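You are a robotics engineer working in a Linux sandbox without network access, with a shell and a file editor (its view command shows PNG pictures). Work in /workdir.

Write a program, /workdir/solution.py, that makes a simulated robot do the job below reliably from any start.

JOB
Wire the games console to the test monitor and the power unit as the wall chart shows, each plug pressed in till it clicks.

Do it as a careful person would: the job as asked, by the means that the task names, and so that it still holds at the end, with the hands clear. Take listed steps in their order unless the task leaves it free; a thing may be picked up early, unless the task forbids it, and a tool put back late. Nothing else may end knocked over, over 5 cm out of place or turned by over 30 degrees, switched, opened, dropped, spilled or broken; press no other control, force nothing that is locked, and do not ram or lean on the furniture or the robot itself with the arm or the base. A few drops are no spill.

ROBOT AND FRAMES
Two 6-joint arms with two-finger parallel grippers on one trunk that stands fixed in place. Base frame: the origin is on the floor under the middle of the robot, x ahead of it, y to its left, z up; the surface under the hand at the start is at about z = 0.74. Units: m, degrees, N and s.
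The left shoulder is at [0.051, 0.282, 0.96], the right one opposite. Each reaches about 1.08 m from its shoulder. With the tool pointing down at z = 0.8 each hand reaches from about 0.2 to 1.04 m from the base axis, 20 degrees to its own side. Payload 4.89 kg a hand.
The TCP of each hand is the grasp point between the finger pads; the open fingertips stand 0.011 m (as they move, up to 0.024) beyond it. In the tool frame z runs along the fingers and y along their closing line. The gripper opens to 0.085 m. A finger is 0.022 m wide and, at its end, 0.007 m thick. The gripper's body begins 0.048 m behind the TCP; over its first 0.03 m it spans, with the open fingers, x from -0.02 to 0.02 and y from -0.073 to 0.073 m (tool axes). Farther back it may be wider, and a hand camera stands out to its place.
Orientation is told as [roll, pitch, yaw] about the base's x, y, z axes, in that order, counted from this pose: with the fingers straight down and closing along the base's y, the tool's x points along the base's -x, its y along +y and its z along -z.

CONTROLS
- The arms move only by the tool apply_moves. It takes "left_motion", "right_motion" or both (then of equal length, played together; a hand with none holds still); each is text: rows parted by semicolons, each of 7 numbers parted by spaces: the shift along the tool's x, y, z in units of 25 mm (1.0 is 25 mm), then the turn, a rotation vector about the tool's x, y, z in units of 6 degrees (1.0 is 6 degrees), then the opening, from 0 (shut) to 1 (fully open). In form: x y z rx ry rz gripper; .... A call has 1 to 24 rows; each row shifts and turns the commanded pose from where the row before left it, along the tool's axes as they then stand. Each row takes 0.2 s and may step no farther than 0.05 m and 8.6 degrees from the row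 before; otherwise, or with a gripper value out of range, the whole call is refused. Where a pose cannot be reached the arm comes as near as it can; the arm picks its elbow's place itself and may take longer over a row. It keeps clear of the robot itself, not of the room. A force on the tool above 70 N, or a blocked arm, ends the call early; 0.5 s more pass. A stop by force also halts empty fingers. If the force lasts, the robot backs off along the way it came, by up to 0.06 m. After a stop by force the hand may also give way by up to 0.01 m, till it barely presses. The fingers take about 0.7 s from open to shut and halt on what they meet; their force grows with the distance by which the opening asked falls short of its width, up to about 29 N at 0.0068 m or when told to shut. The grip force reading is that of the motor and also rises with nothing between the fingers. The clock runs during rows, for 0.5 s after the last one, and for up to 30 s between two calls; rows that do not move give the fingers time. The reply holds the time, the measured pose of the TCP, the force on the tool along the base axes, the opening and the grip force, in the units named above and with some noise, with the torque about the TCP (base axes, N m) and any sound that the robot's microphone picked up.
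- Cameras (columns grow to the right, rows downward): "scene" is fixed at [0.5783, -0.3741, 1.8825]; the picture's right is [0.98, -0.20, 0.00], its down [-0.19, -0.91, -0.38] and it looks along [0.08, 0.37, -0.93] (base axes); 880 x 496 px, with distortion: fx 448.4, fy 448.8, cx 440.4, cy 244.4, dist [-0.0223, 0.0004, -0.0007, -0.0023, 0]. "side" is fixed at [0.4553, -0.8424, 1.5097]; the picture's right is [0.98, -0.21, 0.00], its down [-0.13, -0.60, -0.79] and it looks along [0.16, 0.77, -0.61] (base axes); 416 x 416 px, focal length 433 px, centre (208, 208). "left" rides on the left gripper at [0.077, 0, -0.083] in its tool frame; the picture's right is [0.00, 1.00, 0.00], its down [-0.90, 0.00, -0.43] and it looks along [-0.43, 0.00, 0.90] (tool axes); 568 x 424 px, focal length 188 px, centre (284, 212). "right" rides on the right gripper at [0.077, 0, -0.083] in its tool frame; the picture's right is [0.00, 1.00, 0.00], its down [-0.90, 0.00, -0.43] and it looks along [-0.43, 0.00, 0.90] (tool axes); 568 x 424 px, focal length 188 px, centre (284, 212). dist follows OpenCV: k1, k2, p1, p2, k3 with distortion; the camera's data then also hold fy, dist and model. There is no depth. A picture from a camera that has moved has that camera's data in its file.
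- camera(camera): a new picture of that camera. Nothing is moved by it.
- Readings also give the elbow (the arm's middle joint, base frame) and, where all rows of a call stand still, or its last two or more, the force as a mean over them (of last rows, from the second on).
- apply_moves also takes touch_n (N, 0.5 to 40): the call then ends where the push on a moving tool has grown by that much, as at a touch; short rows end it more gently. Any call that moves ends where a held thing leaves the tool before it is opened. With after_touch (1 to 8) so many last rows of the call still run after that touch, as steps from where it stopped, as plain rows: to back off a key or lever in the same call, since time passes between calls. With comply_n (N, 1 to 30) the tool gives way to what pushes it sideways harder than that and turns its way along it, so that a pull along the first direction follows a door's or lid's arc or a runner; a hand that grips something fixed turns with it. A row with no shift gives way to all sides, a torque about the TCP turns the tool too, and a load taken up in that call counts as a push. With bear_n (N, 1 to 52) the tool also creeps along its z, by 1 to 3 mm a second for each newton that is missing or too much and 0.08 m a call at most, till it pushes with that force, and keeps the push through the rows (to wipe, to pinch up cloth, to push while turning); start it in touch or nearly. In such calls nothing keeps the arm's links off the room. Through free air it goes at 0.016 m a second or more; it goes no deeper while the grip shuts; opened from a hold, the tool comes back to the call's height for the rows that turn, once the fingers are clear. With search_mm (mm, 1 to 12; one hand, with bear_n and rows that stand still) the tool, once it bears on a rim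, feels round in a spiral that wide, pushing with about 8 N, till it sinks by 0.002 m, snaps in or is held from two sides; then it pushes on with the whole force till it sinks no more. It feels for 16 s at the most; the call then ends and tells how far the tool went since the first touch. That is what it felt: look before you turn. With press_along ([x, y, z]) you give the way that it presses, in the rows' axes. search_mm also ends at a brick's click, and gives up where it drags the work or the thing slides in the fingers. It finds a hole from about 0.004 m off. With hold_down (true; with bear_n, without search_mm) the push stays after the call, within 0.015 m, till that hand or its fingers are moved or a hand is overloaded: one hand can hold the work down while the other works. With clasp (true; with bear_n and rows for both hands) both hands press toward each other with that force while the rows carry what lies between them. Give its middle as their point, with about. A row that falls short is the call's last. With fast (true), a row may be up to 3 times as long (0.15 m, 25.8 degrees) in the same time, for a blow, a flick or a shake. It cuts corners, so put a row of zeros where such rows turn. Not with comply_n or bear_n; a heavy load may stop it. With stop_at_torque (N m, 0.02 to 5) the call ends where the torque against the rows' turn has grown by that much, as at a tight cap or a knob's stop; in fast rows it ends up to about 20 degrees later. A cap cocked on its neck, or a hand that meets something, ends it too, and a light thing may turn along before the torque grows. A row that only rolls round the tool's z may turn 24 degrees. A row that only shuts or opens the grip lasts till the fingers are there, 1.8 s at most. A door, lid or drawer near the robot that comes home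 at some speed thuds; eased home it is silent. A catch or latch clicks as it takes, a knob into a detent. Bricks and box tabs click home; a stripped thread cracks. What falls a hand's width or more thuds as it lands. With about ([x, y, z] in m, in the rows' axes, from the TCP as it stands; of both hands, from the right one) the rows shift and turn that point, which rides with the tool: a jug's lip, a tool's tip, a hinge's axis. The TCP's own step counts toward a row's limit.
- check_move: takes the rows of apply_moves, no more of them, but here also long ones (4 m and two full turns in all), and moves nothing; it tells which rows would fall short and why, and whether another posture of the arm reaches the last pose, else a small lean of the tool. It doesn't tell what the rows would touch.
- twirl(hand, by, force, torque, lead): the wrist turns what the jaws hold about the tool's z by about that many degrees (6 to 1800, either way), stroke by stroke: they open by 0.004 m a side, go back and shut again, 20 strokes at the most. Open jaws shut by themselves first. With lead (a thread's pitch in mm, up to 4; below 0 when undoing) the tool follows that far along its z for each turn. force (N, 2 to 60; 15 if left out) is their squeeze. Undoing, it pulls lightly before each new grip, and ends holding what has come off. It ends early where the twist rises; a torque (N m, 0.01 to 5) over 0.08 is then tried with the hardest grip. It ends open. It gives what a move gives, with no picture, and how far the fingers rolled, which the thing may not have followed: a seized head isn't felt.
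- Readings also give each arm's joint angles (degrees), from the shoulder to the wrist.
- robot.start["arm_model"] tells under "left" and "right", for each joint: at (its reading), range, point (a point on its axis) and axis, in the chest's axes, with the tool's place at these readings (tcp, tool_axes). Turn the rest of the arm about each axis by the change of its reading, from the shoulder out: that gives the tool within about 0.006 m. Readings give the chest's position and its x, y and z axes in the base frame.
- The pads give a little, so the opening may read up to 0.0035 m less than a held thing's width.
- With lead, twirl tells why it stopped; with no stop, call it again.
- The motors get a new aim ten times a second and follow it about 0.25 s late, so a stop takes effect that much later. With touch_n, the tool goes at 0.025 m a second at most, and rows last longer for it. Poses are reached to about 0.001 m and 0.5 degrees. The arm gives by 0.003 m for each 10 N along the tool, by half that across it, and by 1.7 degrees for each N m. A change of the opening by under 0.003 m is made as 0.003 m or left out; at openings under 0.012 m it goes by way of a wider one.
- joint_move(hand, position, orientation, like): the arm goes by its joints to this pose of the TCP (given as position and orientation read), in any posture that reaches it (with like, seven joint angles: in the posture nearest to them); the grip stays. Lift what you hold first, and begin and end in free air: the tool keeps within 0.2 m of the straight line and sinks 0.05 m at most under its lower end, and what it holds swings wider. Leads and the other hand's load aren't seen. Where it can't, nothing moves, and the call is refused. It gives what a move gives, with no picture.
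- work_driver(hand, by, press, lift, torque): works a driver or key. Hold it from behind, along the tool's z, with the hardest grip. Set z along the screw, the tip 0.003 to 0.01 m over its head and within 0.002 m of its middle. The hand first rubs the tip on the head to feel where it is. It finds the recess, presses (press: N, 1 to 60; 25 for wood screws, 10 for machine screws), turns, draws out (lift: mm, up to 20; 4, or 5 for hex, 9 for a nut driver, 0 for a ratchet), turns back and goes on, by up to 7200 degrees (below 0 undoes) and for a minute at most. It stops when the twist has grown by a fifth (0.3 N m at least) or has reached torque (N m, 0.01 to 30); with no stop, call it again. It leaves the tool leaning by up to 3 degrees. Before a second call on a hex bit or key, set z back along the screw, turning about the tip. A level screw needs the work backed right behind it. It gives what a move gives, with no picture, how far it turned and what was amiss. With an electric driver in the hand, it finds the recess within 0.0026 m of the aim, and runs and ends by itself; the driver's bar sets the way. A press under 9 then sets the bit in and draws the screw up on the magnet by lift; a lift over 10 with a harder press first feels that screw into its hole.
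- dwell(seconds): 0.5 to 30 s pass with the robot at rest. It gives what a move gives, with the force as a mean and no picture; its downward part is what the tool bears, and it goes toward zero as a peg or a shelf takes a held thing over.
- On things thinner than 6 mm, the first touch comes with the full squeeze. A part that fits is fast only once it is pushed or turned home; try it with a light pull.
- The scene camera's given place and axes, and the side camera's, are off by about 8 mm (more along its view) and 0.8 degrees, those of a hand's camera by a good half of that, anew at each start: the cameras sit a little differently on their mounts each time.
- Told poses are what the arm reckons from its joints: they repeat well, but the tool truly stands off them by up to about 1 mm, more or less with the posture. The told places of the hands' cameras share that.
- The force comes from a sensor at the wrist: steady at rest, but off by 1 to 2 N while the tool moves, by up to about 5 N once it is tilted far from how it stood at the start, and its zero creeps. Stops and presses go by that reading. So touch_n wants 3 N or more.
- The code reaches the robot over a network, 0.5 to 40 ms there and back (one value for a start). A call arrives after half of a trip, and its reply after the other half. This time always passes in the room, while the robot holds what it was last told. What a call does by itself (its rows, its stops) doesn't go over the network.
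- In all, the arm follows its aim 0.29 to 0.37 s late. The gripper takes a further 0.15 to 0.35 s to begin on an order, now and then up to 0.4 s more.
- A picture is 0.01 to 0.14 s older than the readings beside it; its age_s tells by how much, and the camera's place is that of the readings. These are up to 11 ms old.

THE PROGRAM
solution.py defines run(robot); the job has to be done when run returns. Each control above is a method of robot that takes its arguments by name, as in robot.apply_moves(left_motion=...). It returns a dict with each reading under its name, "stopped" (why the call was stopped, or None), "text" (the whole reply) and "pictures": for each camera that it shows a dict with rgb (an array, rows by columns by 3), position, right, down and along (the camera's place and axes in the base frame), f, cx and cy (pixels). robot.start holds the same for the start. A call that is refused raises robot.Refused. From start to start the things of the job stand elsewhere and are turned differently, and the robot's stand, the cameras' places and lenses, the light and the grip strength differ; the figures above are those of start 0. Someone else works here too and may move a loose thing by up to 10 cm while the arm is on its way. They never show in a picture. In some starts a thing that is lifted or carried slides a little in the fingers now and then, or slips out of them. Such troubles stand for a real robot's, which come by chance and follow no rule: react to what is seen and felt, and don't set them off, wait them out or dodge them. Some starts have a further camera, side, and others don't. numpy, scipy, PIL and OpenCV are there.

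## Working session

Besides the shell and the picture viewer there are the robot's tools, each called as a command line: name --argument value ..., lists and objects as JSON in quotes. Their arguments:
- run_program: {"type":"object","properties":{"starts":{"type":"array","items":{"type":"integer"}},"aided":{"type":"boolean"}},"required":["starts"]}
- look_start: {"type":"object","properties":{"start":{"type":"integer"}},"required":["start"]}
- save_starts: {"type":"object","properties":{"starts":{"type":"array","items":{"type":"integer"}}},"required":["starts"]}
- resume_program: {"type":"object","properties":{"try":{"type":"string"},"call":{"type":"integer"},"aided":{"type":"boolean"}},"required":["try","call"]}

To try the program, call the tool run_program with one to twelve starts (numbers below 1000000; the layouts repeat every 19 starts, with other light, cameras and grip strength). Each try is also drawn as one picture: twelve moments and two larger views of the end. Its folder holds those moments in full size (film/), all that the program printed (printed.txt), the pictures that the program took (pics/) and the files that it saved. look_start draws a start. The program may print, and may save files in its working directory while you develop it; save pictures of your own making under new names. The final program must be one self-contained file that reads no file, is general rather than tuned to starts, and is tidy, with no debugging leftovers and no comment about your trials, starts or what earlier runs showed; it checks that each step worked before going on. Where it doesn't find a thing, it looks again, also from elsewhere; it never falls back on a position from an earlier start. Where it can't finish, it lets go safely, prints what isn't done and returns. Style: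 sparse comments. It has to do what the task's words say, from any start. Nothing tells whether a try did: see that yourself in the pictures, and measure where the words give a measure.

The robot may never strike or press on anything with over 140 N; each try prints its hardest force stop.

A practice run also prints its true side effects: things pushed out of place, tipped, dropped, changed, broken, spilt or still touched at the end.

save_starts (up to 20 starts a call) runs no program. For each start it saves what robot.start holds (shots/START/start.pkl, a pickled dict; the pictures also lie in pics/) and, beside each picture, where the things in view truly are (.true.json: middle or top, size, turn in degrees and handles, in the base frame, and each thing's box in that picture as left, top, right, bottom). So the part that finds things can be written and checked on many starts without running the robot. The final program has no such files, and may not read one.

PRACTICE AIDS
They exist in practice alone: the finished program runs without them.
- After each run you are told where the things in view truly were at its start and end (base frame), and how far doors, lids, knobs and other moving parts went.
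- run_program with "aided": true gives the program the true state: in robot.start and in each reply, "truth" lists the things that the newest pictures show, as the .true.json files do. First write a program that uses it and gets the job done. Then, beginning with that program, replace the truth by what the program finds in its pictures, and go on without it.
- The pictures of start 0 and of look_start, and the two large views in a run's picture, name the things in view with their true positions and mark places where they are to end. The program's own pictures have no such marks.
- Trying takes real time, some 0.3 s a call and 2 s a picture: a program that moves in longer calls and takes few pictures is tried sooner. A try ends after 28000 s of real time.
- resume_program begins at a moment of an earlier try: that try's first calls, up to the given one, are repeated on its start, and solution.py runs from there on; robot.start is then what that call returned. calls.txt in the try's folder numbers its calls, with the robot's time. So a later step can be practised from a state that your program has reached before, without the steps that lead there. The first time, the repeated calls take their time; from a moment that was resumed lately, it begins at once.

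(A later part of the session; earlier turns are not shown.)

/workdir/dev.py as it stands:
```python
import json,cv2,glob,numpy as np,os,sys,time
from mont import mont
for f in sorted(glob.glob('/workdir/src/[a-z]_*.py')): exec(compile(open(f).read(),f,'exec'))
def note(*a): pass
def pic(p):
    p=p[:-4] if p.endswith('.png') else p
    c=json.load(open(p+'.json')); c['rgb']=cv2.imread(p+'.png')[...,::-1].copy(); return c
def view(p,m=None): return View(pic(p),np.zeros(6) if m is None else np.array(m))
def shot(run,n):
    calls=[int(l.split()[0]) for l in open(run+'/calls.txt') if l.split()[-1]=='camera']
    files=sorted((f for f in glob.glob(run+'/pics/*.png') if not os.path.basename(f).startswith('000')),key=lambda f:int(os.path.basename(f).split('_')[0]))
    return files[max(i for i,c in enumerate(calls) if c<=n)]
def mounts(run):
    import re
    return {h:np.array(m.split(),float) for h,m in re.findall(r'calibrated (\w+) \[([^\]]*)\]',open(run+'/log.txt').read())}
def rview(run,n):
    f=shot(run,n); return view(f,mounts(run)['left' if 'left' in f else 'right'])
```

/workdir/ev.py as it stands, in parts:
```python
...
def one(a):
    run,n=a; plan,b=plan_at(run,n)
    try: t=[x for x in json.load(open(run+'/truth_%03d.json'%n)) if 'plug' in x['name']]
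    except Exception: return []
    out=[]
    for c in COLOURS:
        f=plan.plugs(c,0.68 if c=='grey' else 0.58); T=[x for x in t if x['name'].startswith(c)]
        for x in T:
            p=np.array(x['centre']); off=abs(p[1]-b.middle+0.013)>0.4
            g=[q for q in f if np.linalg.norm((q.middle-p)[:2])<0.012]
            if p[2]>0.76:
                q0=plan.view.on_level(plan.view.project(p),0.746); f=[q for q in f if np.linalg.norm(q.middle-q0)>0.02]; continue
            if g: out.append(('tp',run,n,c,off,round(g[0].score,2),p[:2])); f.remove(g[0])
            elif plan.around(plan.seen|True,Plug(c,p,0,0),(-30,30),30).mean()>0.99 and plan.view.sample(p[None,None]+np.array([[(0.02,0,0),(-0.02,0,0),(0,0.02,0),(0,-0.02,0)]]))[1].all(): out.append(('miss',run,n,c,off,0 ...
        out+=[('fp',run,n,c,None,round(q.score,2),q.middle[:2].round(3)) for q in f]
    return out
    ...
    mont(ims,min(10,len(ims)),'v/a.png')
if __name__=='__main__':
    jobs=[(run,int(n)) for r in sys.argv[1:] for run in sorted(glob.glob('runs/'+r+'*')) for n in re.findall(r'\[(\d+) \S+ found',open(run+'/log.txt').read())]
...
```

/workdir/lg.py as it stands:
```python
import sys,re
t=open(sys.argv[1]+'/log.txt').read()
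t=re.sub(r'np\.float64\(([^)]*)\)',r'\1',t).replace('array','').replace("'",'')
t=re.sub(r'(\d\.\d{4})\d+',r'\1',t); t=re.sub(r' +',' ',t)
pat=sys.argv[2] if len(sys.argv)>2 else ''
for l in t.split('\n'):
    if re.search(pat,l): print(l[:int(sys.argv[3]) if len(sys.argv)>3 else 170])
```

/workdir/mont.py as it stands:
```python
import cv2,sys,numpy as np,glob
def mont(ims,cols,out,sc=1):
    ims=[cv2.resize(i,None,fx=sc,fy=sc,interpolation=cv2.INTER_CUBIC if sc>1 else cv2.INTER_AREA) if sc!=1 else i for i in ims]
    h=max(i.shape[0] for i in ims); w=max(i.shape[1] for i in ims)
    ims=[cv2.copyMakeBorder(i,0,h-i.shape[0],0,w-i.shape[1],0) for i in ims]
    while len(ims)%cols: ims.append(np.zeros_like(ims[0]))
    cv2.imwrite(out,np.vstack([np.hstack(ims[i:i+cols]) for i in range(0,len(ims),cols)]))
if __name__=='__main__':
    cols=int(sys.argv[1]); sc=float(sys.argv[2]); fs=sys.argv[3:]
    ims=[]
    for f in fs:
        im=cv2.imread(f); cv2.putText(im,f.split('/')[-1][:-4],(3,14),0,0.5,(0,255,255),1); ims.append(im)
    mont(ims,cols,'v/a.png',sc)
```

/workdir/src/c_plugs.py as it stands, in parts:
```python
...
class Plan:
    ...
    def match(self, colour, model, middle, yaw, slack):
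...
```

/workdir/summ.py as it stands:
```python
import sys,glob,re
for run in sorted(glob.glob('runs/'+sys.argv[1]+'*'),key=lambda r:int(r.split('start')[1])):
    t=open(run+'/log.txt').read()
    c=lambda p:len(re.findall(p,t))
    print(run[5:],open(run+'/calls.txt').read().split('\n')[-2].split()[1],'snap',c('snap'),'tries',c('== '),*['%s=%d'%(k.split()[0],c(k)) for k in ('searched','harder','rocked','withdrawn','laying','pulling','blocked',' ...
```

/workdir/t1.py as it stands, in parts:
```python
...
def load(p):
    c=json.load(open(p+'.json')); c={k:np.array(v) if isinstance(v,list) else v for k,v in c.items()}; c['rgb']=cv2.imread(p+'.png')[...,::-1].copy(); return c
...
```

run_program --starts '[2,4,8,17,3,6,7,9,10,11,13,15]' --aided true

```text
start 2: the program ran to its end; ended at 1255 s after 727 calls; force stops 0; side effects: none; picture: runs/024_start2/film.png
truly, at the start (base frame, m): yellow phono lead middle [0.638, 0.13, 0.743]; yellow phono plug middle [0.574, 0.383, 0.746], turned -164.0 degrees; yellow phono plug middle [0.702, -0.123, 0.746], turned -166.0 degrees; white phono lead middle [0.727, -0.07, 0.743]; white phono plug middle [0.726, 0.19, 0.746], turned 180.0 degrees; white phono plug middle [0.73, -0.331, 0.746], turned -180.0 degrees; red phono lead middle [0.533, 0.053, 0.743]; red phono plug middle [0.587, 0.306, 0.746], turned 171.0 degrees; red phono plug middle [0.498, -0.199, 0.746], turned -175.0 degrees; grey supply lead middle [0.748, -0.01, 0.743]; grey supply plug middle [0.73, 0.251, 0.746], turned -175.0 degrees; grey supply plug middle [0.769, -0.27, 0.746], turned -176.0 degrees; grey supply lead middle [0.533, -0.026, 0.743]; grey supply plug middle [0.533, 0.229, 0.746], turned 169.0 degrees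; grey supply plug middle [0.524, -0.284, 0.746], turned 173.0 degrees; games console middle [0.858, 0.262, 0.802], turned -90.0 degrees
truly, at the end (base frame, m): yellow phono lead middle [0.673, 0.203, 0.757]; yellow phono plug middle [0.791, 0.352, 0.778], turned 90.0 degrees; yellow phono plug middle [0.791, 0.057, 0.778], turned -90.0 degrees; white phono lead middle [0.679, 0.145, 0.755]; white phono plug middle [0.791, 0.31, 0.778], turned -88.0 degrees; white phono plug middle [0.791, 0.015, 0.778], turned -89.0 degrees; red phono lead middle [0.674, 0.123, 0.758]; red phono plug middle [0.791, 0.268, 0.778], turned 90.0 degrees; red phono plug middle [0.791, -0.027, 0.778], turned -90.0 degrees; grey supply lead middle [0.621, 0.07, 0.749]; grey supply plug middle [0.792, 0.169, 0.778], turned 89.0 degrees; grey supply plug middle [0.616, -0.149, 0.747], turned -142.0 degrees; grey supply lead middle [0.662, -0.187, 0.756]; grey supply plug middle [0.792, -0.097, 0.778], turned 90.0 degrees; grey supply plug middle [0.792, -0.286, 0.778], turned -90.0 degrees; duster middle [0.61, -0.645, 0.762], its own corners [[0.583, -0.699, 0.741], [0.497, -0.625, 0.741], [0.63, -0.671, 0.792], [0.699, -0.716, 0.743]], 20% lying open
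missing ['power unit 9 V']

start 4: the program ran to its end; ended at 1903 s after 1212 calls; force stops 0; side effects: none; picture: runs/024_start4/film.png
truly, at the start (base frame, m): yellow phono lead middle [0.775, -0.062, 0.742]; yellow phono plug middle [0.773, 0.198, 0.746], turned -180.0 degrees; yellow phono plug middle [0.776, -0.322, 0.746], turned -179.0 degrees; white phono lead middle [0.556, -0.025, 0.744]; white phono plug middle [0.553, 0.236, 0.746], turned -179.0 degrees; white phono plug middle [0.579, -0.285, 0.746], turned -177.0 degrees; red phono lead middle [0.518, 0.012, 0.743]; red phono plug middle [0.521, 0.273, 0.746], turned 180.0 degrees; red phono plug middle [0.518, -0.248, 0.746], turned 178.0 degrees; grey supply lead middle [0.581, -0.066, 0.743]; grey supply plug middle [0.648, 0.183, 0.746], turned 165.0 degrees; grey supply plug middle [0.513, -0.314, 0.746], turned 167.0 degrees; grey supply lead middle [0.594, -0.149, 0.743]; grey supply plug middle [0.643, 0.108, 0.746], turned 169.0 degrees; grey supply plug middle [0.546, -0.405, 0.746], turned 170.0 degrees; games console middle [0.904, 0.145, 0.802], turned -90.0 degrees
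truly, at the end (base frame, m): yellow phono lead middle [0.68, 0.074, 0.757]; yellow phono plug middle [0.791, 0.237, 0.778], turned 25.0 degrees; yellow phono plug middle [0.791, -0.055, 0.778], turned -89.0 degrees; white phono lead middle [0.564, -0.191, 0.737]; white phono plug middle [0.417, -0.26, 0.602], turned -148.0 degrees; white phono plug middle [0.791, -0.097, 0.778], turned -89.0 degrees; red phono lead middle [0.557, -0.207, 0.735]; red phono plug middle [0.424, -0.248, 0.589], turned -127.0 degrees; red phono plug middle [0.791, -0.138, 0.778], turned -90.0 degrees; grey supply lead middle [0.698, -0.124, 0.757]; grey supply plug middle [0.792, 0.053, 0.778], turned 91.0 degrees; grey supply plug middle [0.792, -0.313, 0.778], turned -91.0 degrees; grey supply lead middle [0.687, -0.251, 0.758]; grey supply plug middle [0.792, -0.208, 0.778], turned 89.0 degrees; grey supply plug middle [0.792, -0.386, 0.778], turned -90.0 degrees; duster middle [0.61, -0.745, 0.762], its own corners [[0.583, -0.799, 0.741], [0.497, -0.725, 0.741], [0.63, -0.771, 0.792], [0.699, -0.816, 0.743]], 20% lying open
dev time cap

start 8: the program ran to its end; ended at 999 s after 589 calls; force stops 0; side effects: none; picture: runs/024_start8/film.png
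truly, at the start (base frame, m): yellow phono lead middle [0.835, -0.022, 0.743]; yellow phono plug middle [0.801, 0.237, 0.746], turned -173.0 degrees; yellow phono plug middle [0.885, -0.278, 0.746], turned -168.0 degrees; white phono lead middle [0.797, -0.077, 0.743]; white phono plug middle [0.774, 0.183, 0.746], turned -175.0 degrees; white phono plug middle [0.822, -0.336, 0.746], turned -175.0 degrees; red phono lead middle [0.592, -0.022, 0.743]; red phono plug middle [0.594, 0.239, 0.746], turned -180.0 degrees; red phono plug middle [0.594, -0.282, 0.746], turned -180.0 degrees; grey supply lead middle [0.866, -0.085, 0.743]; grey supply plug middle [0.876, 0.176, 0.746], turned 178.0 degrees; grey supply plug middle [0.859, -0.347, 0.746], turned 180.0 degrees; grey supply lead middle [0.667, -0.191, 0.743]; grey supply plug middle [0.629, 0.068, 0.746], turned -171.0 degrees; grey supply plug middle [0.707, -0.449, 0.746], turned -171.0 degrees
truly, at the end (base frame, m): yellow phono lead middle [0.805, 0.007, 0.762]; yellow phono plug middle [0.891, 0.202, 0.778], turned 91.0 degrees; yellow phono plug middle [0.89, -0.092, 0.778], turned -88.0 degrees; white phono lead middle [0.792, -0.006, 0.756]; white phono plug middle [0.891, 0.16, 0.778], turned 90.0 degrees; white phono plug middle [0.891, -0.134, 0.778], turned -89.0 degrees; red phono lead middle [0.8, -0.043, 0.759]; red phono plug middle [0.891, 0.118, 0.778], turned 89.0 degrees; red phono plug middle [0.891, -0.176, 0.778], turned -89.0 degrees; grey supply lead middle [0.822, -0.252, 0.766]; grey supply plug middle [0.892, -0.246, 0.778], turned 89.0 degrees; grey supply plug middle [0.892, -0.426, 0.778], turned 87.0 degrees; grey supply lead middle [0.8, -0.183, 0.763]; grey supply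 plug middle [0.892, 0.017, 0.778], turned 92.0 degrees; grey supply plug middle [0.892, -0.355, 0.778], turned -90.0 degrees; duster middle [0.71, -0.795, 0.762], its own corners [[0.683, -0.85, 0.741], [0.596, -0.775, 0.741], [0.73, -0.821, 0.792], [0.799, -0.866, 0.743]], 20% lying open
missing []

start 17: the program ran to its end; ended at 910 s after 510 calls; force stops 0; side effects: none; picture: runs/024_start17/film.png
truly, at the start (base frame, m): yellow phono lead middle [0.633, 0.031, 0.743]; yellow phono plug middle [0.624, 0.291, 0.746], turned -173.0 degrees; yellow phono plug middle [0.643, -0.229, 0.746], turned -173.0 degrees; white phono lead middle [0.57, -0.08, 0.743]; white phono plug middle [0.577, 0.18, 0.746], turned 179.0 degrees; white phono plug middle [0.564, -0.341, 0.746], turned 179.0 degrees; red phono lead middle [0.458, -0.053, 0.743]; red phono plug middle [0.475, 0.207, 0.746], turned 177.0 degrees; red phono plug middle [0.444, -0.313, 0.746], turned 177.0 degrees; grey supply lead middle [0.638, -0.022, 0.743]; grey supply plug middle [0.593, 0.235, 0.746], turned -169.0 degrees; grey supply plug middle [0.703, -0.275, 0.746], turned -166.0 degrees; grey supply lead middle [0.577, -0.126, 0.743]; grey supply plug middle [0.513, 0.127, 0.746], turned -165.0 degrees; grey supply plug middle [0.645, -0.378, 0.746], turned -165.0 degrees; games console middle [0.809, 0.148, 0.802], turned -87.0 degrees
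truly, at the end (base frame, m): yellow phono lead middle [0.623, 0.095, 0.755]; yellow phono plug middle [0.741, 0.243, 0.778], turned 90.0 degrees; yellow phono plug middle [0.741, -0.043, 0.778], turned -90.0 degrees; white phono lead middle [0.637, 0.026, 0.757]; white phono plug middle [0.74, 0.201, 0.778], turned 90.0 degrees; white phono plug middle [0.741, -0.085, 0.778], turned -89.0 degrees; red phono lead middle [0.627, 0.017, 0.754]; red phono plug middle [0.74, 0.16, 0.778], turned 90.0 degrees; red phono plug middle [0.741, -0.127, 0.778], turned -90.0 degrees; grey supply lead middle [0.655, -0.121, 0.755]; grey supply plug middle [0.74, 0.059, 0.778], turned 91.0 degrees; grey supply plug middle [0.742, -0.316, 0.778], turned -91.0 degrees; grey supply lead middle [0.662, -0.226, 0.76]; grey supply plug middle [0.742, -0.196, 0.778], turned -111.0 degrees; grey supply plug middle [0.741, -0.388, 0.778], turned -91.0 degrees; duster middle [0.56, -0.745, 0.762], its own corners [[0.533, -0.8, 0.741], [0.446, -0.725, 0.741], [0.58, -0.771, 0.792], [0.649, -0.816, 0.743]], 20% lying open
missing []

start 3: the program ran to its end; ended at 788 s after 452 calls; force stops 0; side effects: none; picture: runs/024_start3/film.png
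truly, at the start (base frame, m): yellow phono lead middle [0.731, -0.025, 0.744]; yellow phono plug middle [0.682, 0.223, 0.746], turned -169.0 degrees; yellow phono plug middle [0.677, -0.263, 0.746], turned 144.0 degrees; white phono lead middle [0.682, -0.042, 0.743]; white phono plug middle [0.625, 0.213, 0.746], turned -166.0 degrees; white phono plug middle [0.748, -0.295, 0.746], turned -170.0 degrees; red phono lead middle [0.61, -0.119, 0.743]; red phono plug middle [0.595, 0.142, 0.746], turned -175.0 degrees; red phono plug middle [0.627, -0.379, 0.746], turned -176.0 degrees; grey supply lead middle [0.58, -0.045, 0.743]; grey supply plug middle [0.587, 0.217, 0.746], turned 178.0 degrees; grey supply plug middle [0.578, -0.307, 0.746], turned 179.0 degrees; grey supply lead middle [0.657, -0.145, 0.743]; grey supply plug middle [0.628, 0.115, 0.746], turned -173.0 degrees; grey supply plug middle [0.689, -0.404, 0.746], turned -173.0 degrees; games console middle [0.905, 0.16, 0.802], turned -90.0 degrees
truly, at the end (base frame, m): yellow phono lead middle [0.675, 0.103, 0.753]; yellow phono plug middle [0.791, 0.252, 0.778], turned 90.0 degrees; yellow phono plug middle [0.791, -0.042, 0.778], turned -90.0 degrees; white phono lead middle [0.698, 0.03, 0.76]; white phono plug middle [0.791, 0.21, 0.778], turned -90.0 degrees; white phono plug middle [0.791, -0.084, 0.778], turned -90.0 degrees; red phono lead middle [0.685, 0.011, 0.757]; red phono plug middle [0.791, 0.168, 0.778], turned 90.0 degrees; red phono plug middle [0.791, -0.126, 0.778], turned -89.0 degrees; grey supply lead middle [0.662, -0.292, 0.755]; grey supply plug middle [0.792, -0.196, 0.778], turned 89.0 degrees; grey supply plug middle [0.792, -0.395, 0.778], turned -90.0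 degrees; grey supply lead middle [0.704, -0.126, 0.756]; grey supply plug middle [0.792, 0.068, 0.778], turned 92.0 degrees; grey supply plug middle [0.792, -0.323, 0.778], turned -91.0 degrees; duster middle [0.61, -0.745, 0.762], its own corners [[0.583, -0.8, 0.741], [0.496, -0.725, 0.741], [0.63, -0.771, 0.792], [0.699, -0.816, 0.743]], 20% lying open
missing []

start 6: the program ran to its end; ended at 1699 s after 957 calls; force stops 0; side effects: none; picture: runs/024_start6/film.png
truly, at the start (base frame, m): yellow phono lead middle [0.71, 0.095, 0.743]; yellow phono plug middle [0.707, 0.356, 0.746], turned -179.0 degrees; yellow phono plug middle [0.712, -0.165, 0.746], turned -179.0 degrees; white phono lead middle [0.588, 0.036, 0.743]; white phono plug middle [0.58, 0.296, 0.746], turned -178.0 degrees; white phono plug middle [0.596, -0.224, 0.746], turned 180.0 degrees; red phono lead middle [0.554, 0.103, 0.743]; red phono plug middle [0.539, 0.361, 0.746], turned -177.0 degrees; red phono plug middle [0.582, -0.152, 0.746], turned -164.0 degrees; grey supply lead middle [0.633, -0.051, 0.743]; grey supply plug middle [0.658, 0.209, 0.746], turned 175.0 degrees; grey supply plug middle [0.612, -0.312, 0.746], turned 175.0 degrees; grey supply lead middle [0.565, -0.013, 0.744]; grey supply plug middle [0.618, 0.226, 0.746], turned 143.0 degrees; grey supply plug middle [0.584, -0.272, 0.746], turned -177.0 degrees; power unit middle [0.87, -0.239, 0.773], turned -94.0 degrees
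truly, at the end (base frame, m): yellow phono lead middle [0.701, 0.206, 0.757]; yellow phono plug middle [0.791, 0.358, 0.778], turned 88.0 degrees; yellow phono plug middle [0.791, 0.06, 0.778], turned -91.0 degrees; white phono lead middle [0.694, 0.18, 0.756]; white phono plug middle [0.791, 0.316, 0.778], turned 90.0 degrees; white phono plug middle [0.791, 0.018, 0.778], turned -90.0 degrees; red phono lead middle [0.688, 0.14, 0.756]; red phono plug middle [0.791, 0.274, 0.778], turned 90.0 degrees; red phono plug middle [0.791, -0.024, 0.778], turned -90.0 degrees; grey supply lead middle [0.636, -0.051, 0.743]; grey supply plug middle [0.658, 0.209, 0.746], turned -178.0 degrees; grey supply plug middle [0.612, -0.312, 0.746], turned 175.0 degrees; grey supply lead middle [0.706, 0.294, 0.757]; grey supply plug middle [0.764, 0.372, 0.75], turned -155.0 degrees; grey supply plug middle [0.729, 0.142, 0.746], turned 68.0 degrees; duster middle [0.61, -0.645, 0.762], its own corners [[0.583, -0.699, 0.741], [0.497, -0.625, 0.741], [0.63, -0.671, 0.792], [0.699, -0.716, 0.743]], 20% lying open
missing ['console 9 V', 'monitor 12 V', 'power unit 9 V', 'power unit 12 V']

start 7: the program ran to its end; ended at 1544 s after 888 calls; force stops 0; side effects: none; picture: runs/024_start7/film.png
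truly, at the start (base frame, m): yellow phono lead middle [0.765, 0.063, 0.743]; yellow phono plug middle [0.743, 0.322, 0.746], turned -175.0 degrees; yellow phono plug middle [0.788, -0.197, 0.746], turned -175.0 degrees; white phono lead middle [0.658, -0.006, 0.743]; white phono plug middle [0.644, 0.254, 0.746], turned -177.0 degrees; white phono plug middle [0.674, -0.266, 0.746], turned -177.0 degrees; red phono lead middle [0.67, 0.107, 0.743]; red phono plug middle [0.704, 0.363, 0.746], turned 174.0 degrees; red phono plug middle [0.631, -0.147, 0.746], turned 176.0 degrees; grey supply lead middle [0.594, 0.06, 0.743]; grey supply plug middle [0.639, 0.318, 0.746], turned 171.0 degrees; grey supply plug middle [0.553, -0.198, 0.746], turned 171.0 degrees; grey supply lead middle [0.723, -0.036, 0.743]; grey supply plug middle [0.691, 0.223, 0.746], turned -173.0 degrees; grey supply plug middle [0.758, -0.295, 0.746], turned -173.0 degrees
truly, at the end (base frame, m): yellow phono lead middle [0.759, 0.165, 0.758]; yellow phono plug middle [0.84, 0.35, 0.778], turned 92.0 degrees; yellow phono plug middle [0.841, 0.065, 0.778], turned -91.0 degrees; white phono lead middle [0.724, 0.169, 0.754]; white phono plug middle [0.836, 0.309, 0.774], turned 89.0 degrees; white phono plug middle [0.841, 0.023, 0.778], turned -91.0 degrees; red phono lead middle [0.726, 0.143, 0.755]; red phono plug middle [0.841, 0.267, 0.778], turned 91.0 degrees; red phono plug middle [0.841, -0.019, 0.778], turned -91.0 degrees; grey supply lead middle [0.711, -0.179, 0.755]; grey supply plug middle [0.842, -0.089, 0.778], turned 90.0 degrees; grey supply plug middle [0.841, -0.277, 0.778], turned -90.0 degrees; grey supply lead middle [0.747, -0.011, 0.757]; grey supply plug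 middle [0.841, 0.166, 0.778], turned -89.0 degrees; grey supply plug middle [0.842, -0.204, 0.778], turned -91.0 degrees; duster middle [0.66, -0.645, 0.762], its own corners [[0.633, -0.7, 0.741], [0.546, -0.625, 0.741], [0.68, -0.671, 0.792], [0.749, -0.716, 0.743]], 20% lying open
missing ['console L']

start 9: the program ran to its end; ended at 911 s after 511 calls; force stops 0; side effects: none; picture: runs/024_start9/film.png
truly, at the start (base frame, m): yellow phono lead middle [0.819, -0.06, 0.743]; yellow phono plug middle [0.816, 0.2, 0.746], turned -179.0 degrees; yellow phono plug middle [0.823, -0.321, 0.746], turned -179.0 degrees; white phono lead middle [0.703, -0.026, 0.743]; white phono plug middle [0.693, 0.234, 0.746], turned -178.0 degrees; white phono plug middle [0.715, -0.286, 0.746], turned -177.0 degrees; red phono lead middle [0.627, -0.05, 0.743]; red phono plug middle [0.654, 0.209, 0.746], turned 174.0 degrees; red phono plug middle [0.603, -0.31, 0.746], turned 174.0 degrees; grey supply lead middle [0.732, -0.131, 0.743]; grey supply plug middle [0.767, 0.128, 0.746], turned 173.0 degrees; grey supply plug middle [0.701, -0.391, 0.746], turned 173.0 degrees; grey supply lead middle [0.582, -0.141, 0.743]; grey supply plug middle [0.583, 0.12, 0.746], turned -180.0 degrees; grey supply plug middle [0.584, -0.403, 0.746], turned -180.0 degrees
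truly, at the end (base frame, m): yellow phono lead middle [0.775, 0.04, 0.754]; yellow phono plug middle [0.891, 0.186, 0.778], turned 90.0 degrees; yellow phono plug middle [0.891, -0.108, 0.778], turned -90.0 degrees; white phono lead middle [0.774, -0.005, 0.757]; white phono plug middle [0.891, 0.144, 0.778], turned 91.0 degrees; white phono plug middle [0.891, -0.15, 0.778], turned -90.0 degrees; red phono lead middle [0.775, -0.045, 0.756]; red phono plug middle [0.891, 0.102, 0.778], turned 90.0 degrees; red phono plug middle [0.891, -0.192, 0.778], turned -90.0 degrees; grey supply lead middle [0.804, -0.185, 0.756]; grey supply plug middle [0.892, 0.001, 0.778], turned 91.0 degrees; grey supply plug middle [0.892, -0.38, 0.778], turned -90.0 degrees; grey supply lead middle [0.762, -0.354, 0.755]; grey supply plug middle [0.892, -0.262, 0.778], turned 90.0 degrees; grey supply plug middle [0.892, -0.452, 0.778], turned -90.0 degrees; duster middle [0.71, -0.795, 0.762], its own corners [[0.683, -0.85, 0.741], [0.596, -0.775, 0.741], [0.73, -0.821, 0.792], [0.799, -0.866, 0.743]], 20% lying open
missing []

start 10: the program ran to its end; ended at 861 s after 510 calls; force stops 0; side effects: none; picture: runs/024_start10/film.png
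truly, at the start (base frame, m): yellow phono lead middle [0.769, 0.071, 0.743]; yellow phono plug middle [0.749, 0.33, 0.746], turned -176.0 degrees; yellow phono plug middle [0.788, -0.189, 0.746], turned -176.0 degrees; white phono lead middle [0.742, -0.04, 0.743]; white phono plug middle [0.719, 0.22, 0.746], turned -175.0 degrees; white phono plug middle [0.766, -0.299, 0.746], turned -175.0 degrees; red phono lead middle [0.543, 0.025, 0.743]; red phono plug middle [0.527, 0.285, 0.746], turned -176.0 degrees; red phono plug middle [0.561, -0.235, 0.746], turned -176.0 degrees; grey supply lead middle [0.719, -0.134, 0.743]; grey supply plug middle [0.673, 0.123, 0.746], turned -169.0 degrees; grey supply plug middle [0.768, -0.391, 0.746], turned -169.0 degrees; grey supply lead middle [0.609, -0.074, 0.743]; grey supply plug middle [0.641, 0.185, 0.746], turned 173.0 degrees; grey supply plug middle [0.579, -0.334, 0.746], turned 173.0 degrees; power unit middle [0.932, -0.288, 0.773], turned -91.0 degrees
truly, at the end (base frame, m): yellow phono lead middle [0.73, 0.117, 0.757]; yellow phono plug middle [0.841, 0.283, 0.778], turned 90.0 degrees; yellow phono plug middle [0.841, 0.002, 0.778], turned -88.0 degrees; white phono lead middle [0.726, 0.104, 0.752]; white phono plug middle [0.841, 0.241, 0.778], turned 90.0 degrees; white phono plug middle [0.841, -0.039, 0.778], turned -90.0 degrees; red phono lead middle [0.765, 0.026, 0.782]; red phono plug middle [0.841, 0.199, 0.778], turned -89.0 degrees; red phono plug middle [0.841, -0.081, 0.778], turned -90.0 degrees; grey supply lead middle [0.756, -0.169, 0.777]; grey supply plug middle [0.842, -0.151, 0.778], turned 88.0 degrees; grey supply plug middle [0.842, -0.325, 0.778], turned -91.0 degrees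; grey supply lead middle [0.74, -0.073, 0.756]; grey supply plug middle [0.842, 0.099, 0.778], turned 91.0 degrees; grey supply plug middle [0.842, -0.253, 0.778], turned -91.0 degrees; duster middle [0.66, -0.695, 0.762], its own corners [[0.633, -0.749, 0.741], [0.547, -0.675, 0.741], [0.68, -0.721, 0.792], [0.749, -0.766, 0.743]], 20% lying open
missing []

start 11: the program ran to its end; ended at 776 s after 443 calls; force stops 0; side effects: none; picture: runs/024_start11/film.png
truly, at the start (base frame, m): yellow phono lead middle [0.661, 0.109, 0.743]; yellow phono plug middle [0.657, 0.369, 0.746], turned -179.0 degrees; yellow phono plug middle [0.665, -0.152, 0.746], turned -179.0 degrees; white phono lead middle [0.615, 0.032, 0.743]; white phono plug middle [0.59, 0.291, 0.746], turned -174.0 degrees; white phono plug middle [0.641, -0.228, 0.746], turned -174.0 degrees; red phono lead middle [0.473, 0.024, 0.743]; red phono plug middle [0.448, 0.273, 0.746], turned 166.0 degrees; red phono plug middle [0.525, -0.227, 0.746], turned -172.0 degrees; grey supply lead middle [0.566, -0.075, 0.743]; grey supply plug middle [0.591, 0.185, 0.746], turned 175.0 degrees; grey supply plug middle [0.545, -0.336, 0.746], turned 175.0 degrees; grey supply lead middle [0.454, -0.053, 0.743]; grey supply plug middle [0.495, 0.196, 0.746], turned 152.0 degrees; grey supply plug middle [0.463, -0.313, 0.746], turned 179.0 degrees; test monitor middle [0.852, -0.022, 0.864], turned -89.0 degrees
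truly, at the end (base frame, m): yellow phono lead middle [0.635, 0.17, 0.757]; yellow phono plug middle [0.741, 0.343, 0.778], turned 90.0 degrees; yellow phono plug middle [0.741, 0.056, 0.778], turned -88.0 degrees; white phono lead middle [0.63, 0.142, 0.753]; white phono plug middle [0.741, 0.301, 0.778], turned 89.0 degrees; white phono plug middle [0.741, 0.014, 0.778], turned -90.0 degrees; red phono lead middle [0.653, 0.086, 0.776]; red phono plug middle [0.741, 0.258, 0.778], turned -33.0 degrees; red phono plug middle [0.741, -0.028, 0.778], turned -91.0 degrees; grey supply lead middle [0.653, -0.105, 0.775]; grey supply plug middle [0.742, -0.097, 0.778], turned 88.0 degrees; grey supply plug middle [0.742, -0.262, 0.778], turned -91.0 degrees; grey supply lead middle [0.645, -0.012, 0.758]; grey supply plug middle [0.742, 0.159, 0.778], turned 90.0 degrees; grey supply plug middle [0.741, -0.19, 0.778], turned -91.0 degrees; duster middle [0.56, -0.645, 0.762], its own corners [[0.533, -0.7, 0.741], [0.446, -0.625, 0.741], [0.58, -0.671, 0.792], [0.649, -0.716, 0.743]], 20% lying open
missing []

start 13: the program ran to its end; ended at 927 s after 531 calls; force stops 0; side effects: none; picture: runs/024_start13/film.png
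truly, at the start (base frame, m): yellow phono lead middle [0.69, 0.04, 0.743]; yellow phono plug middle [0.707, 0.3, 0.746], turned 176.0 degrees; yellow phono plug middle [0.673, -0.22, 0.746], turned 176.0 degrees; white phono lead middle [0.531, 0.063, 0.743]; white phono plug middle [0.516, 0.323, 0.746], turned -175.0 degrees; white phono plug middle [0.549, -0.197, 0.746], turned -176.0 degrees; red phono lead middle [0.568, 0.009, 0.743]; red phono plug middle [0.508, 0.262, 0.746], turned -164.0 degrees; red phono plug middle [0.626, -0.245, 0.746], turned -168.0 degrees; grey supply lead middle [0.627, -0.077, 0.743]; grey supply plug middle [0.604, 0.183, 0.746], turned -175.0 degrees; grey supply plug middle [0.652, -0.337, 0.746], turned -175.0 degrees; grey supply lead middle [0.481, -0.122, 0.743]; grey supply plug middle [0.506, 0.138, 0.746], turned 175.0 degrees; grey supply plug middle [0.459, -0.382, 0.746], turned 175.0 degrees; power unit middle [0.816, -0.287, 0.773], turned -93.0 degrees
truly, at the end (base frame, m): yellow phono lead middle [0.626, 0.164, 0.754]; yellow phono plug middle [0.741, 0.305, 0.778], turned 90.0 degrees; yellow phono plug middle [0.741, 0.017, 0.778], turned -90.0 degrees; white phono lead middle [0.623, 0.116, 0.757]; white phono plug middle [0.741, 0.263, 0.778], turned 90.0 degrees; white phono plug middle [0.741, -0.025, 0.778], turned -90.0 degrees; red phono lead middle [0.625, 0.075, 0.756]; red phono plug middle [0.741, 0.221, 0.778], turned 90.0 degrees; red phono plug middle [0.741, -0.067, 0.778], turned -90.0 degrees; grey supply lead middle [0.649, -0.062, 0.755]; grey supply plug middle [0.742, 0.121, 0.778], turned 91.0 degrees; grey supply plug middle [0.742, -0.252, 0.778], turned -91.0 degrees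; grey supply lead middle [0.612, -0.229, 0.756]; grey supply plug middle [0.742, -0.137, 0.778], turned 90.0 degrees; grey supply plug middle [0.742, -0.324, 0.778], turned -90.0 degrees; duster middle [0.56, -0.695, 0.762], its own corners [[0.533, -0.75, 0.741], [0.446, -0.675, 0.741], [0.58, -0.721, 0.792], [0.649, -0.766, 0.743]], 20% lying open
missing []

start 15: the program ran to its end; ended at 949 s after 545 calls; force stops 0; side effects: none; picture: runs/024_start15/film.png
truly, at the start (base frame, m): yellow phono lead middle [0.752, -0.111, 0.743]; yellow phono plug middle [0.762, 0.149, 0.746], turned 178.0 degrees; yellow phono plug middle [0.743, -0.371, 0.746], turned 179.0 degrees; white phono lead middle [0.727, -0.201, 0.743]; white phono plug middle [0.806, 0.019, 0.746], turned 126.0 degrees; white phono plug middle [0.752, -0.456, 0.746], turned -171.0 degrees; red phono lead middle [0.565, -0.1, 0.743]; red phono plug middle [0.598, 0.159, 0.746], turned 173.0 degrees; red phono plug middle [0.535, -0.358, 0.746], turned 173.0 degrees; grey supply lead middle [0.684, -0.088, 0.743]; grey supply plug middle [0.73, 0.167, 0.746], turned 171.0 degrees; grey supply plug middle [0.631, -0.341, 0.746], turned 171.0 degrees; grey supply lead middle [0.633, -0.118, 0.743]; grey supply plug middle [0.689, 0.137, 0.746], turned 167.0 degrees; grey supply plug middle [0.58, -0.374, 0.746], turned 168.0 degrees; power unit middle [0.918, -0.396, 0.773], turned -96.0 degrees
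truly, at the end (base frame, m): yellow phono lead middle [0.727, 0.046, 0.754]; yellow phono plug middle [0.841, 0.184, 0.778], turned 90.0 degrees; yellow phono plug middle [0.841, -0.089, 0.778], turned -89.0 degrees; white phono lead middle [0.745, -0.036, 0.757]; white phono plug middle [0.841, 0.141, 0.778], turned 91.0 degrees; white phono plug middle [0.841, -0.131, 0.778], turned -89.0 degrees; red phono lead middle [0.725, -0.051, 0.755]; red phono plug middle [0.841, 0.099, 0.778], turned 90.0 degrees; red phono plug middle [0.841, -0.173, 0.778], turned -90.0 degrees; grey supply lead middle [0.751, -0.164, 0.759]; grey supply plug middle [0.842, -0.001, 0.778], turned 92.0 degrees; grey supply plug middle [0.842, -0.362, 0.778], turned -91.0 degrees; grey supply lead middle [0.734, -0.296, 0.757]; grey supply plug middle [0.842, -0.243, 0.778], turned 89.0 degrees; grey supply plug middle [0.842, -0.434, 0.778], turned -90.0 degrees; duster middle [0.66, -0.795, 0.762], its own corners [[0.633, -0.85, 0.741], [0.546, -0.775, 0.741], [0.68, -0.821, 0.792], [0.749, -0.866, 0.743]], 20% lying open
missing []
```

```bash
cd /workdir; cp -r src old/src_024; ls runs/024_start2 | grep -v truth_; python3 summ.py 024 | cut -c1-200; python3 lg.py runs/024_start2 '' 175 | sed -n '/== console 9 V/,/== console [VLR]/p' | cut -c1-175 | head -50
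```

```text
calls.txt
film
film.png
log.txt
pics
printed.txt
solution.py
024_start2 1254.7 snap 9 tries 34 searched=1 harder=8 rocked=3 laying=3 pulling=5 blocked=4 missing ['power unit 9 V']
024_start3 788.0 snap 10 tries 13 searched=1 harder=7 pulling=1 blocked=1 missing []
024_start4 1903.2 snap 8 tries 37 searched=2 harder=8 rocked=2 pulling=7 blocked=7 dev time cap
024_start6 1699.1 snap 6 tries 26 searched=1 harder=6 rocked=2 laying=12 pulling=1 blocked=2 carry=3 missing ['console 9 V', 'monitor 12 V', 'power unit 9 V', 'power unit 12 V']
024_start7 1544.3 snap 9 tries 24 searched=3 harder=9 rocked=5 withdrawn=1 laying=7 pulling=3 blocked=3 LOST=1 seek=24 missing ['console L']
024_start8 999.1 snap 10 tries 26 harder=7 rocked=1 laying=1 pulling=5 blocked=6 missing []
024_start9 910.6 snap 10 tries 13 searched=1 harder=10 rocked=4 laying=1 missing []
024_start10 860.7 snap 10 tries 17 harder=10 laying=1 blocked=2 missing []
024_start11 775.9 snap 10 tries 11 searched=1 harder=7 rocked=2 missing []
024_start13 926.8 snap 10 tries 13 searched=2 harder=9 rocked=1 laying=1 missing []
024_start15 948.5 snap 10 tries 15 searched=2 harder=8 rocked=1 laying=2 pulling=1 LOST=1 seek=1 carry=1 missing []
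024_start17 909.9 snap 10 tries 13 searched=3 harder=9 rocked=4 pulling=1 blocked=1 missing []
[186 321s] == console 9 V left -0.0 by left
[189 325s] found [(w, ([0.698, 0.235]), 112, 0.85), (r, ([0.586, 0.315]), 72, 0.87), (g, ([0.73 , 0.248]), 96, 0.87)]
[189 325s] neighbours 0 0 covered False
[195 336s] pinched roll 0 touch 0.0000 width 0.0116 table 0.7400
[200 344s] found [(g, ([ 0.524, -0.278]), -98, 0.91), (g, ([ 0.767, -0.266]), -82, 0.88)]
[204 350s] found [(g, ([ 0.524, -0.278]), -98, 0.9), (g, ([ 0.765, -0.212]), -88, 0.89)]
[204 350s] tug [(0.054, ([ 0.7653, -0.2123, 0.746 ]))] 1 1
[212 370s] socket console 9 V [0.8002 0.168 0.7778] [-0.1724 0.4312 0. ] -0.1
[212 370s] held drop 0.0195 [-26.75 0. 19.5 ] 0.0
[217 380s] touch [ 0.4 0.8 -0.1]
[218 382s] pressed travel [ 3.1 -0.1 -0.2] False [-13.4 1.6 3.1]
[219 384s] heard: : snap
[219 384s] harder travel [ 9.1 -0.2 -0.8] True [-26.8 3.7 5. ]
[226 394s] == power unit 9 V right 0.0 by right
[229 398s] found [(g9 V, ([ 0.768, -0.216]), -94, 0.9)]
[229 398s] pulling out grey at [ 0.7702 -0.1793 0.746 ] [0, -10, 0] cost 5.0 of 49 buried False
[233 408s] on the cord 0.0036
[235 413s] == power unit 9 V right 0.0 by right
[238 417s] found [(g9 V, ([ 0.72 , -0.205]), -86, 0.89)]
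[238 417s] neighbours 0 0 covered False
[244 427s] pinched roll 0 touch 0.0000 width 0.0125 table 0.7404
[252 442s] socket power unit 9 V [ 0.8005 -0.2134 0.7775] [ 0.7715 -0.1967 0. ] 0.1
[252 442s] held drop 0.0195 [-21.1658 0. 21.7574] 10.0
[257 448s] laying down grey [ 0.6908 -0.1779 0.746 ] 0.0317
[263 459s] == power unit 9 V right 0.0 by right
[266 462s] found [(g9 V, ([ 0.695, -0.196]), -24, 0.76)]
[266 462s] neighbours 18 3 covered False
[270 470s] blocked at 0.0069
[273 473s] == power unit 9 V right 0.0 by right
[276 475s] found [(g9 V, ([ 0.696, -0.197]), -24, 0.75), (g, ([ 0.649, -0.165]), -52, 0.68)]
[276 475s] pulling out grey at [ 0.6525 -0.1695 0.746 ] [0, 0, -48.0000] cost 6.4843 of 84 buried True
[280 484s] on the cord 0.0035
[282 489s] == power unit 9 V right 0.0 by right
[285 492s] found [(g12 V, ([ 0.524, -0.28 ]), -98, 0.86), (g, ([ 0.653, -0.186]), -36, 0.72)]
[288 495s] found [(g12 V, ([ 0.524, -0.28 ]), -96, 0.88), (g, ([ 0.651, -0.183]), -36, 0.77)]
[291 500s] found [(g12 V, ([ 0.524, -0.277]), -98, 0.9), (g, ([ 0.651, -0.184]), -38, 0.84)]
[294 503s] found []
[297 508s] found [(g, ([ 0.652, -0.186]), -38, 0.77)]
[297 508s] == power unit 9 V right 0.0 by right
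[300 512s] found [(g12 V, ([ 0.524, -0.28 ]), -96, 0.87), (g9 V, ([ 0.651, -0.183]), -36, 0.77)]
[300 512s] neighbours 0 10 covered False
[304 520s] blocked at 0.0065
[307 524s] == power unit 9 V right 0.0 by right
[310 525s] found [(g12 V, ([ 0.525, -0.279]), -96, 0.86), (g9 V, ([ 0.652, -0.184]), -38, 0.76)]
[310 525s] pulling out grey at [ 0.6203 -0.1567 0.746 ] [0, 0, -49.9999] cost 3.5703 of 84 buried True
[314 535s] on the cord 0.0036
[316 539s] == power unit 9 V right 0.0 by right
[319 541s] found [(g12 V, ([ 0.525, -0.278]), -96, 0.85), (g9 V, ([ 0.614, -0.187]), -52, 0.75)]
[322 545s] found [(g12 V, ([ 0.525, -0.279]), -96, 0.87), (g9 V, ([ 0.615, -0.19 ]), -54, 0.75)]
[322 545s] neighbours 0 3 covered False
```

```bash
cd /workdir && python3 - <<'E'
from dev import *
ims=[]
run='runs/024_start2'
for n in (238,252,266,300):
    im=cv2.imread(shot(run,n))[60:300,164:404]; im=cv2.resize(im,(400,400),interpolation=cv2.INTER_CUBIC); cv2.putText(im,str(n),(3,14),0,0.5,(0,0,255),1); ims.append(im)
    v=rview(run,n)
    t=[x for x in json.load(open(run+'/truth_%03d.json'%n)) if 'plug' in x['name']]
    x=min(t,key=lambda x:np.linalg.norm(x['centre']-v.tcp)); print(n,x['centre'],x['yaw'],x['tilt'],((x['centre']-v.tcp)@v.tool*1000).round(1))
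mont(ims,4,'v/a.png')
E
python3 lg.py runs/024_start2 'pinched|blocked|held|laying|pulling' 120 | tail -22
```

```text
238 [0.721, -0.211, 0.746] -176.0 90 [12.4  7.8 98.2]
252 [0.76, -0.138, 0.816] -90.0 90 [-11.1  -0.4  18.3]
266 [0.7, -0.206, 0.746] -118.0 90 [  9.3 -28.2  99.5]
300 [0.656, -0.193, 0.746] -129.0 90 [11.2 -3.1 99.4]
[328 555s] pinched roll 0 touch -0.0001 width 0.0120 table 0.7403
[336 571s] held drop 0.0195 [-21.5965 0. 22.645 ] 14.0
[341 577s] laying down grey [ 0.6812 -0.168 0.746 ] 0.0321
[358 608s] pinched roll 0 touch -0.0001 width 0.0116 table 0.7399
[366 634s] held drop 0.0195 [-25.9966 0. 19.7269] 1.0
[395 679s] pinched roll 0 touch -0.0001 width 0.0116 table 0.7402
[406 705s] held drop 0.0195 [-26.75 0. 19.5 ] 0.0
[429 744s] pinched roll 0 touch -0.0002 width 0.0116 table 0.7397
[437 760s] held drop 0.0195 [-25. 0. 19.5] 0.0
[465 802s] pinched roll 0 touch 0.0042 width 0.0116 table 0.7397
[473 818s] held drop 0.0225 [-24.9698 0. 20.8776] -3.0000
[483 845s] stopped: stopped in row 4 (left hand): it sank and bears again, or is held from two sides; the commanded pose
[483 845s] searched travel [4.4 1. 2. ] False it sank and bears again, or is held from two sides; the comm
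[501 870s] pinched roll 0 touch 0.0002 width 0.0116 table 0.7399
[509 886s] held drop 0.0195 [-23.4698 0. 20.1804] 3.0000
[556 963s] pinched roll 0 touch 0.0001 width 0.0116 table 0.7403
[564 978s] held drop 0.0195 [-20.4232 0. 23.5172] 18.0
[569 983s] laying down grey [ 0.6999 -0.1773 0.746 ] 0.0318
[582 1006s] blocked at 0.0076
[591 1014s] pulling out grey at [ 0.6064 -0.0906 0.746 ] [0, 0, -78.0] cost 14.0 of 84 buried True
[616 1063s] blocked at 0.0071
[622 1068s] pulling out grey at [ 0.6128 -0.0888 0.746 ] [0, 0, -60.0000] cost 14.0 of 84 buried True
```

View /workdir/v/a.png

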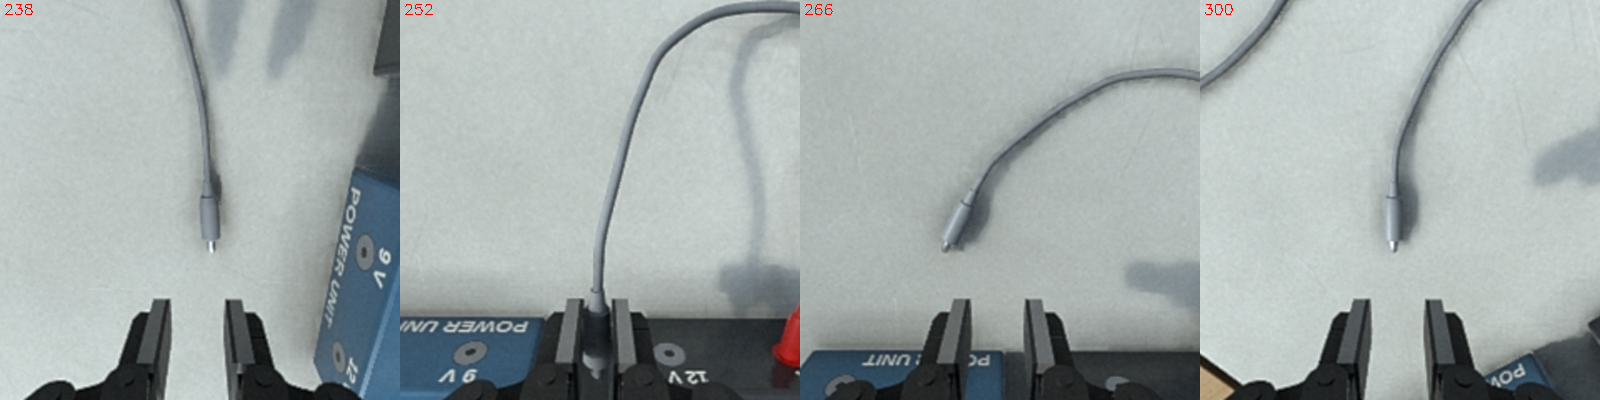

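```bash
cd /workdir && cat > hp.py <<'E'
from dev import *
import re,pickle
def cases(tag):
    out=[]
    for run in sorted(glob.glob('runs/'+tag+'*')):
        log=open(run+'/log.txt').read().split('\n')
        cams=[int(l.split()[0]) for l in open(run+'/calls.txt') if l.split()[-1]=='camera']
        for i,l in enumerate(log):
            m=re.match(r'\[(\d+) \S+ held drop (\S+) \[(.*)\] (\S+)',l)
            if not m: continue
            n=int(m[1]); v=rview(run,n)
            try: t=[x for x in json.load(open(run+'/truth_%03d.json'%n)) if 'plug' in x['name']]
            except Exception: continue
            if not t: continue
            x=min(t,key=lambda x:np.linalg.norm(x['centre']-v.tcp)); c=(x['centre']-v.tcp)@v.tool*1000
            if np.linalg.norm(c)>35: continue
            th=np.radians(90-x['tilt']); tip=c+18*np.array([-np.cos(th),0,np.sin(th)])
            out.append(dict(run=run,n=n,n0=cams[cams.index(n)-1],colour=x['name'].split()[0],drop=float(m[2]),est=np.array(m[3].split(),float),p=float(m[4]),tip=tip,tp=90-x['tilt']))
    return out
if __name__=='__main__':
    cs=cases('024')+cases('020'); pickle.dump(cs,open('v/held.pkl','wb'))
    e=np.array([(c['est'][0]-c['tip'][0],c['est'][2]-c['tip'][2],c['p']-c['tp'],c['tip'][0],c['tip'][2]-c['drop']*1000,c['tp']) for c in cs])
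    print(len(e),'mean',e.mean(0).round(1),'sd',e.std(0).round(1))
    for c,r in zip(cs,e):
        if abs(r[2])>4 or abs(c['tp'])>4 or abs(r[0])>4: print(c['run'][5:],c['n'],c['colour'],'drop %.1f'%(c['drop']*1000),'true x%.0f z%.1f p%d'%(c['tip'][0],c['tip'][2],c['tp']),'est x%.0f z%.1f p%d'%(c['est'][0],c['est'][2],c['p']))
E
python3 hp.py
```

```text
175 mean [  1.1   0.5   1.2 -26.4  -0.5  -0.2] sd [1.9 1.4 3.4 1.6 1.3 2.5]
024_start15 235 grey drop 19.5 true x-25 z19.3 p-1 est x-22 z21.1 p7
024_start15 377 white drop 20.3 true x-25 z20.3 p0 est x-21 z22.6 p10
024_start15 428 white drop 19.5 true x-26 z23.0 p2 est x-25 z17.3 p-4
024_start15 488 yellow drop 19.5 true x-26 z20.2 p0 est x-21 z21.5 p9
024_start17 476 yellow drop 19.5 true x-27 z18.9 p-1 est x-22 z21.1 p7
024_start2 252 grey drop 19.5 true x-29 z18.3 p0 est x-21 z21.8 p10
024_start2 336 grey drop 19.5 true x-32 z18.3 p0 est x-22 z22.6 p14
024_start2 564 grey drop 19.5 true x-33 z19.2 p1 est x-20 z23.5 p18
024_start3 303 grey drop 22.0 true x-26 z20.3 p-5 est x-26 z20.4 p-3
024_start6 800 yellow drop 22.4 true x-26 z18.6 p-8 est x-25 z18.6 p-7
024_start7 182 yellow drop 19.5 true x-29 z18.8 p0 est x-21 z21.8 p10
024_start7 210 yellow drop 22.0 true x-24 z24.4 p17 est x-21 z26.4 p20
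024_start7 238 yellow drop 22.4 true x-25 z24.3 p16 est x-21 z27.5 p23
024_start7 269 yellow drop 22.8 true x-27 z23.5 p8 est x-27 z24.4 p7
024_start7 331 grey drop 19.5 true x-26 z19.6 p0 est x-21 z21.5 p9
024_start7 362 grey drop 19.5 true x-26 z15.2 p-6 est x-24 z20.4 p4
024_start7 474 grey drop 19.5 true x-30 z18.5 p0 est x-21 z23.1 p16
024_start7 595 white drop 19.5 true x-27 z19.4 p0 est x-22 z21.8 p10
024_start7 626 white drop 19.5 true x-24 z20.1 p1 est x-20 z22.0 p11
024_start7 711 white drop 22.1 true x-23 z16.4 p-8 est x-27 z22.6 p2
024_start8 260 grey drop 22.5 true x-24 z19.4 p-5 est x-24 z19.8 p-5
024_start9 290 grey drop 22.2 true x-25 z18.7 p-6 est x-25 z19.5 p-5
020_start1 311 grey drop 19.5 true x-30 z15.3 p-4 est x-28 z14.7 p-9
020_start4 413 grey drop 19.5 true x-26 z19.9 p0 est x-22 z21.3 p8
020_start8 213 grey drop 22.3 true x-25 z19.0 p-5 est x-25 z19.6 p-5
```

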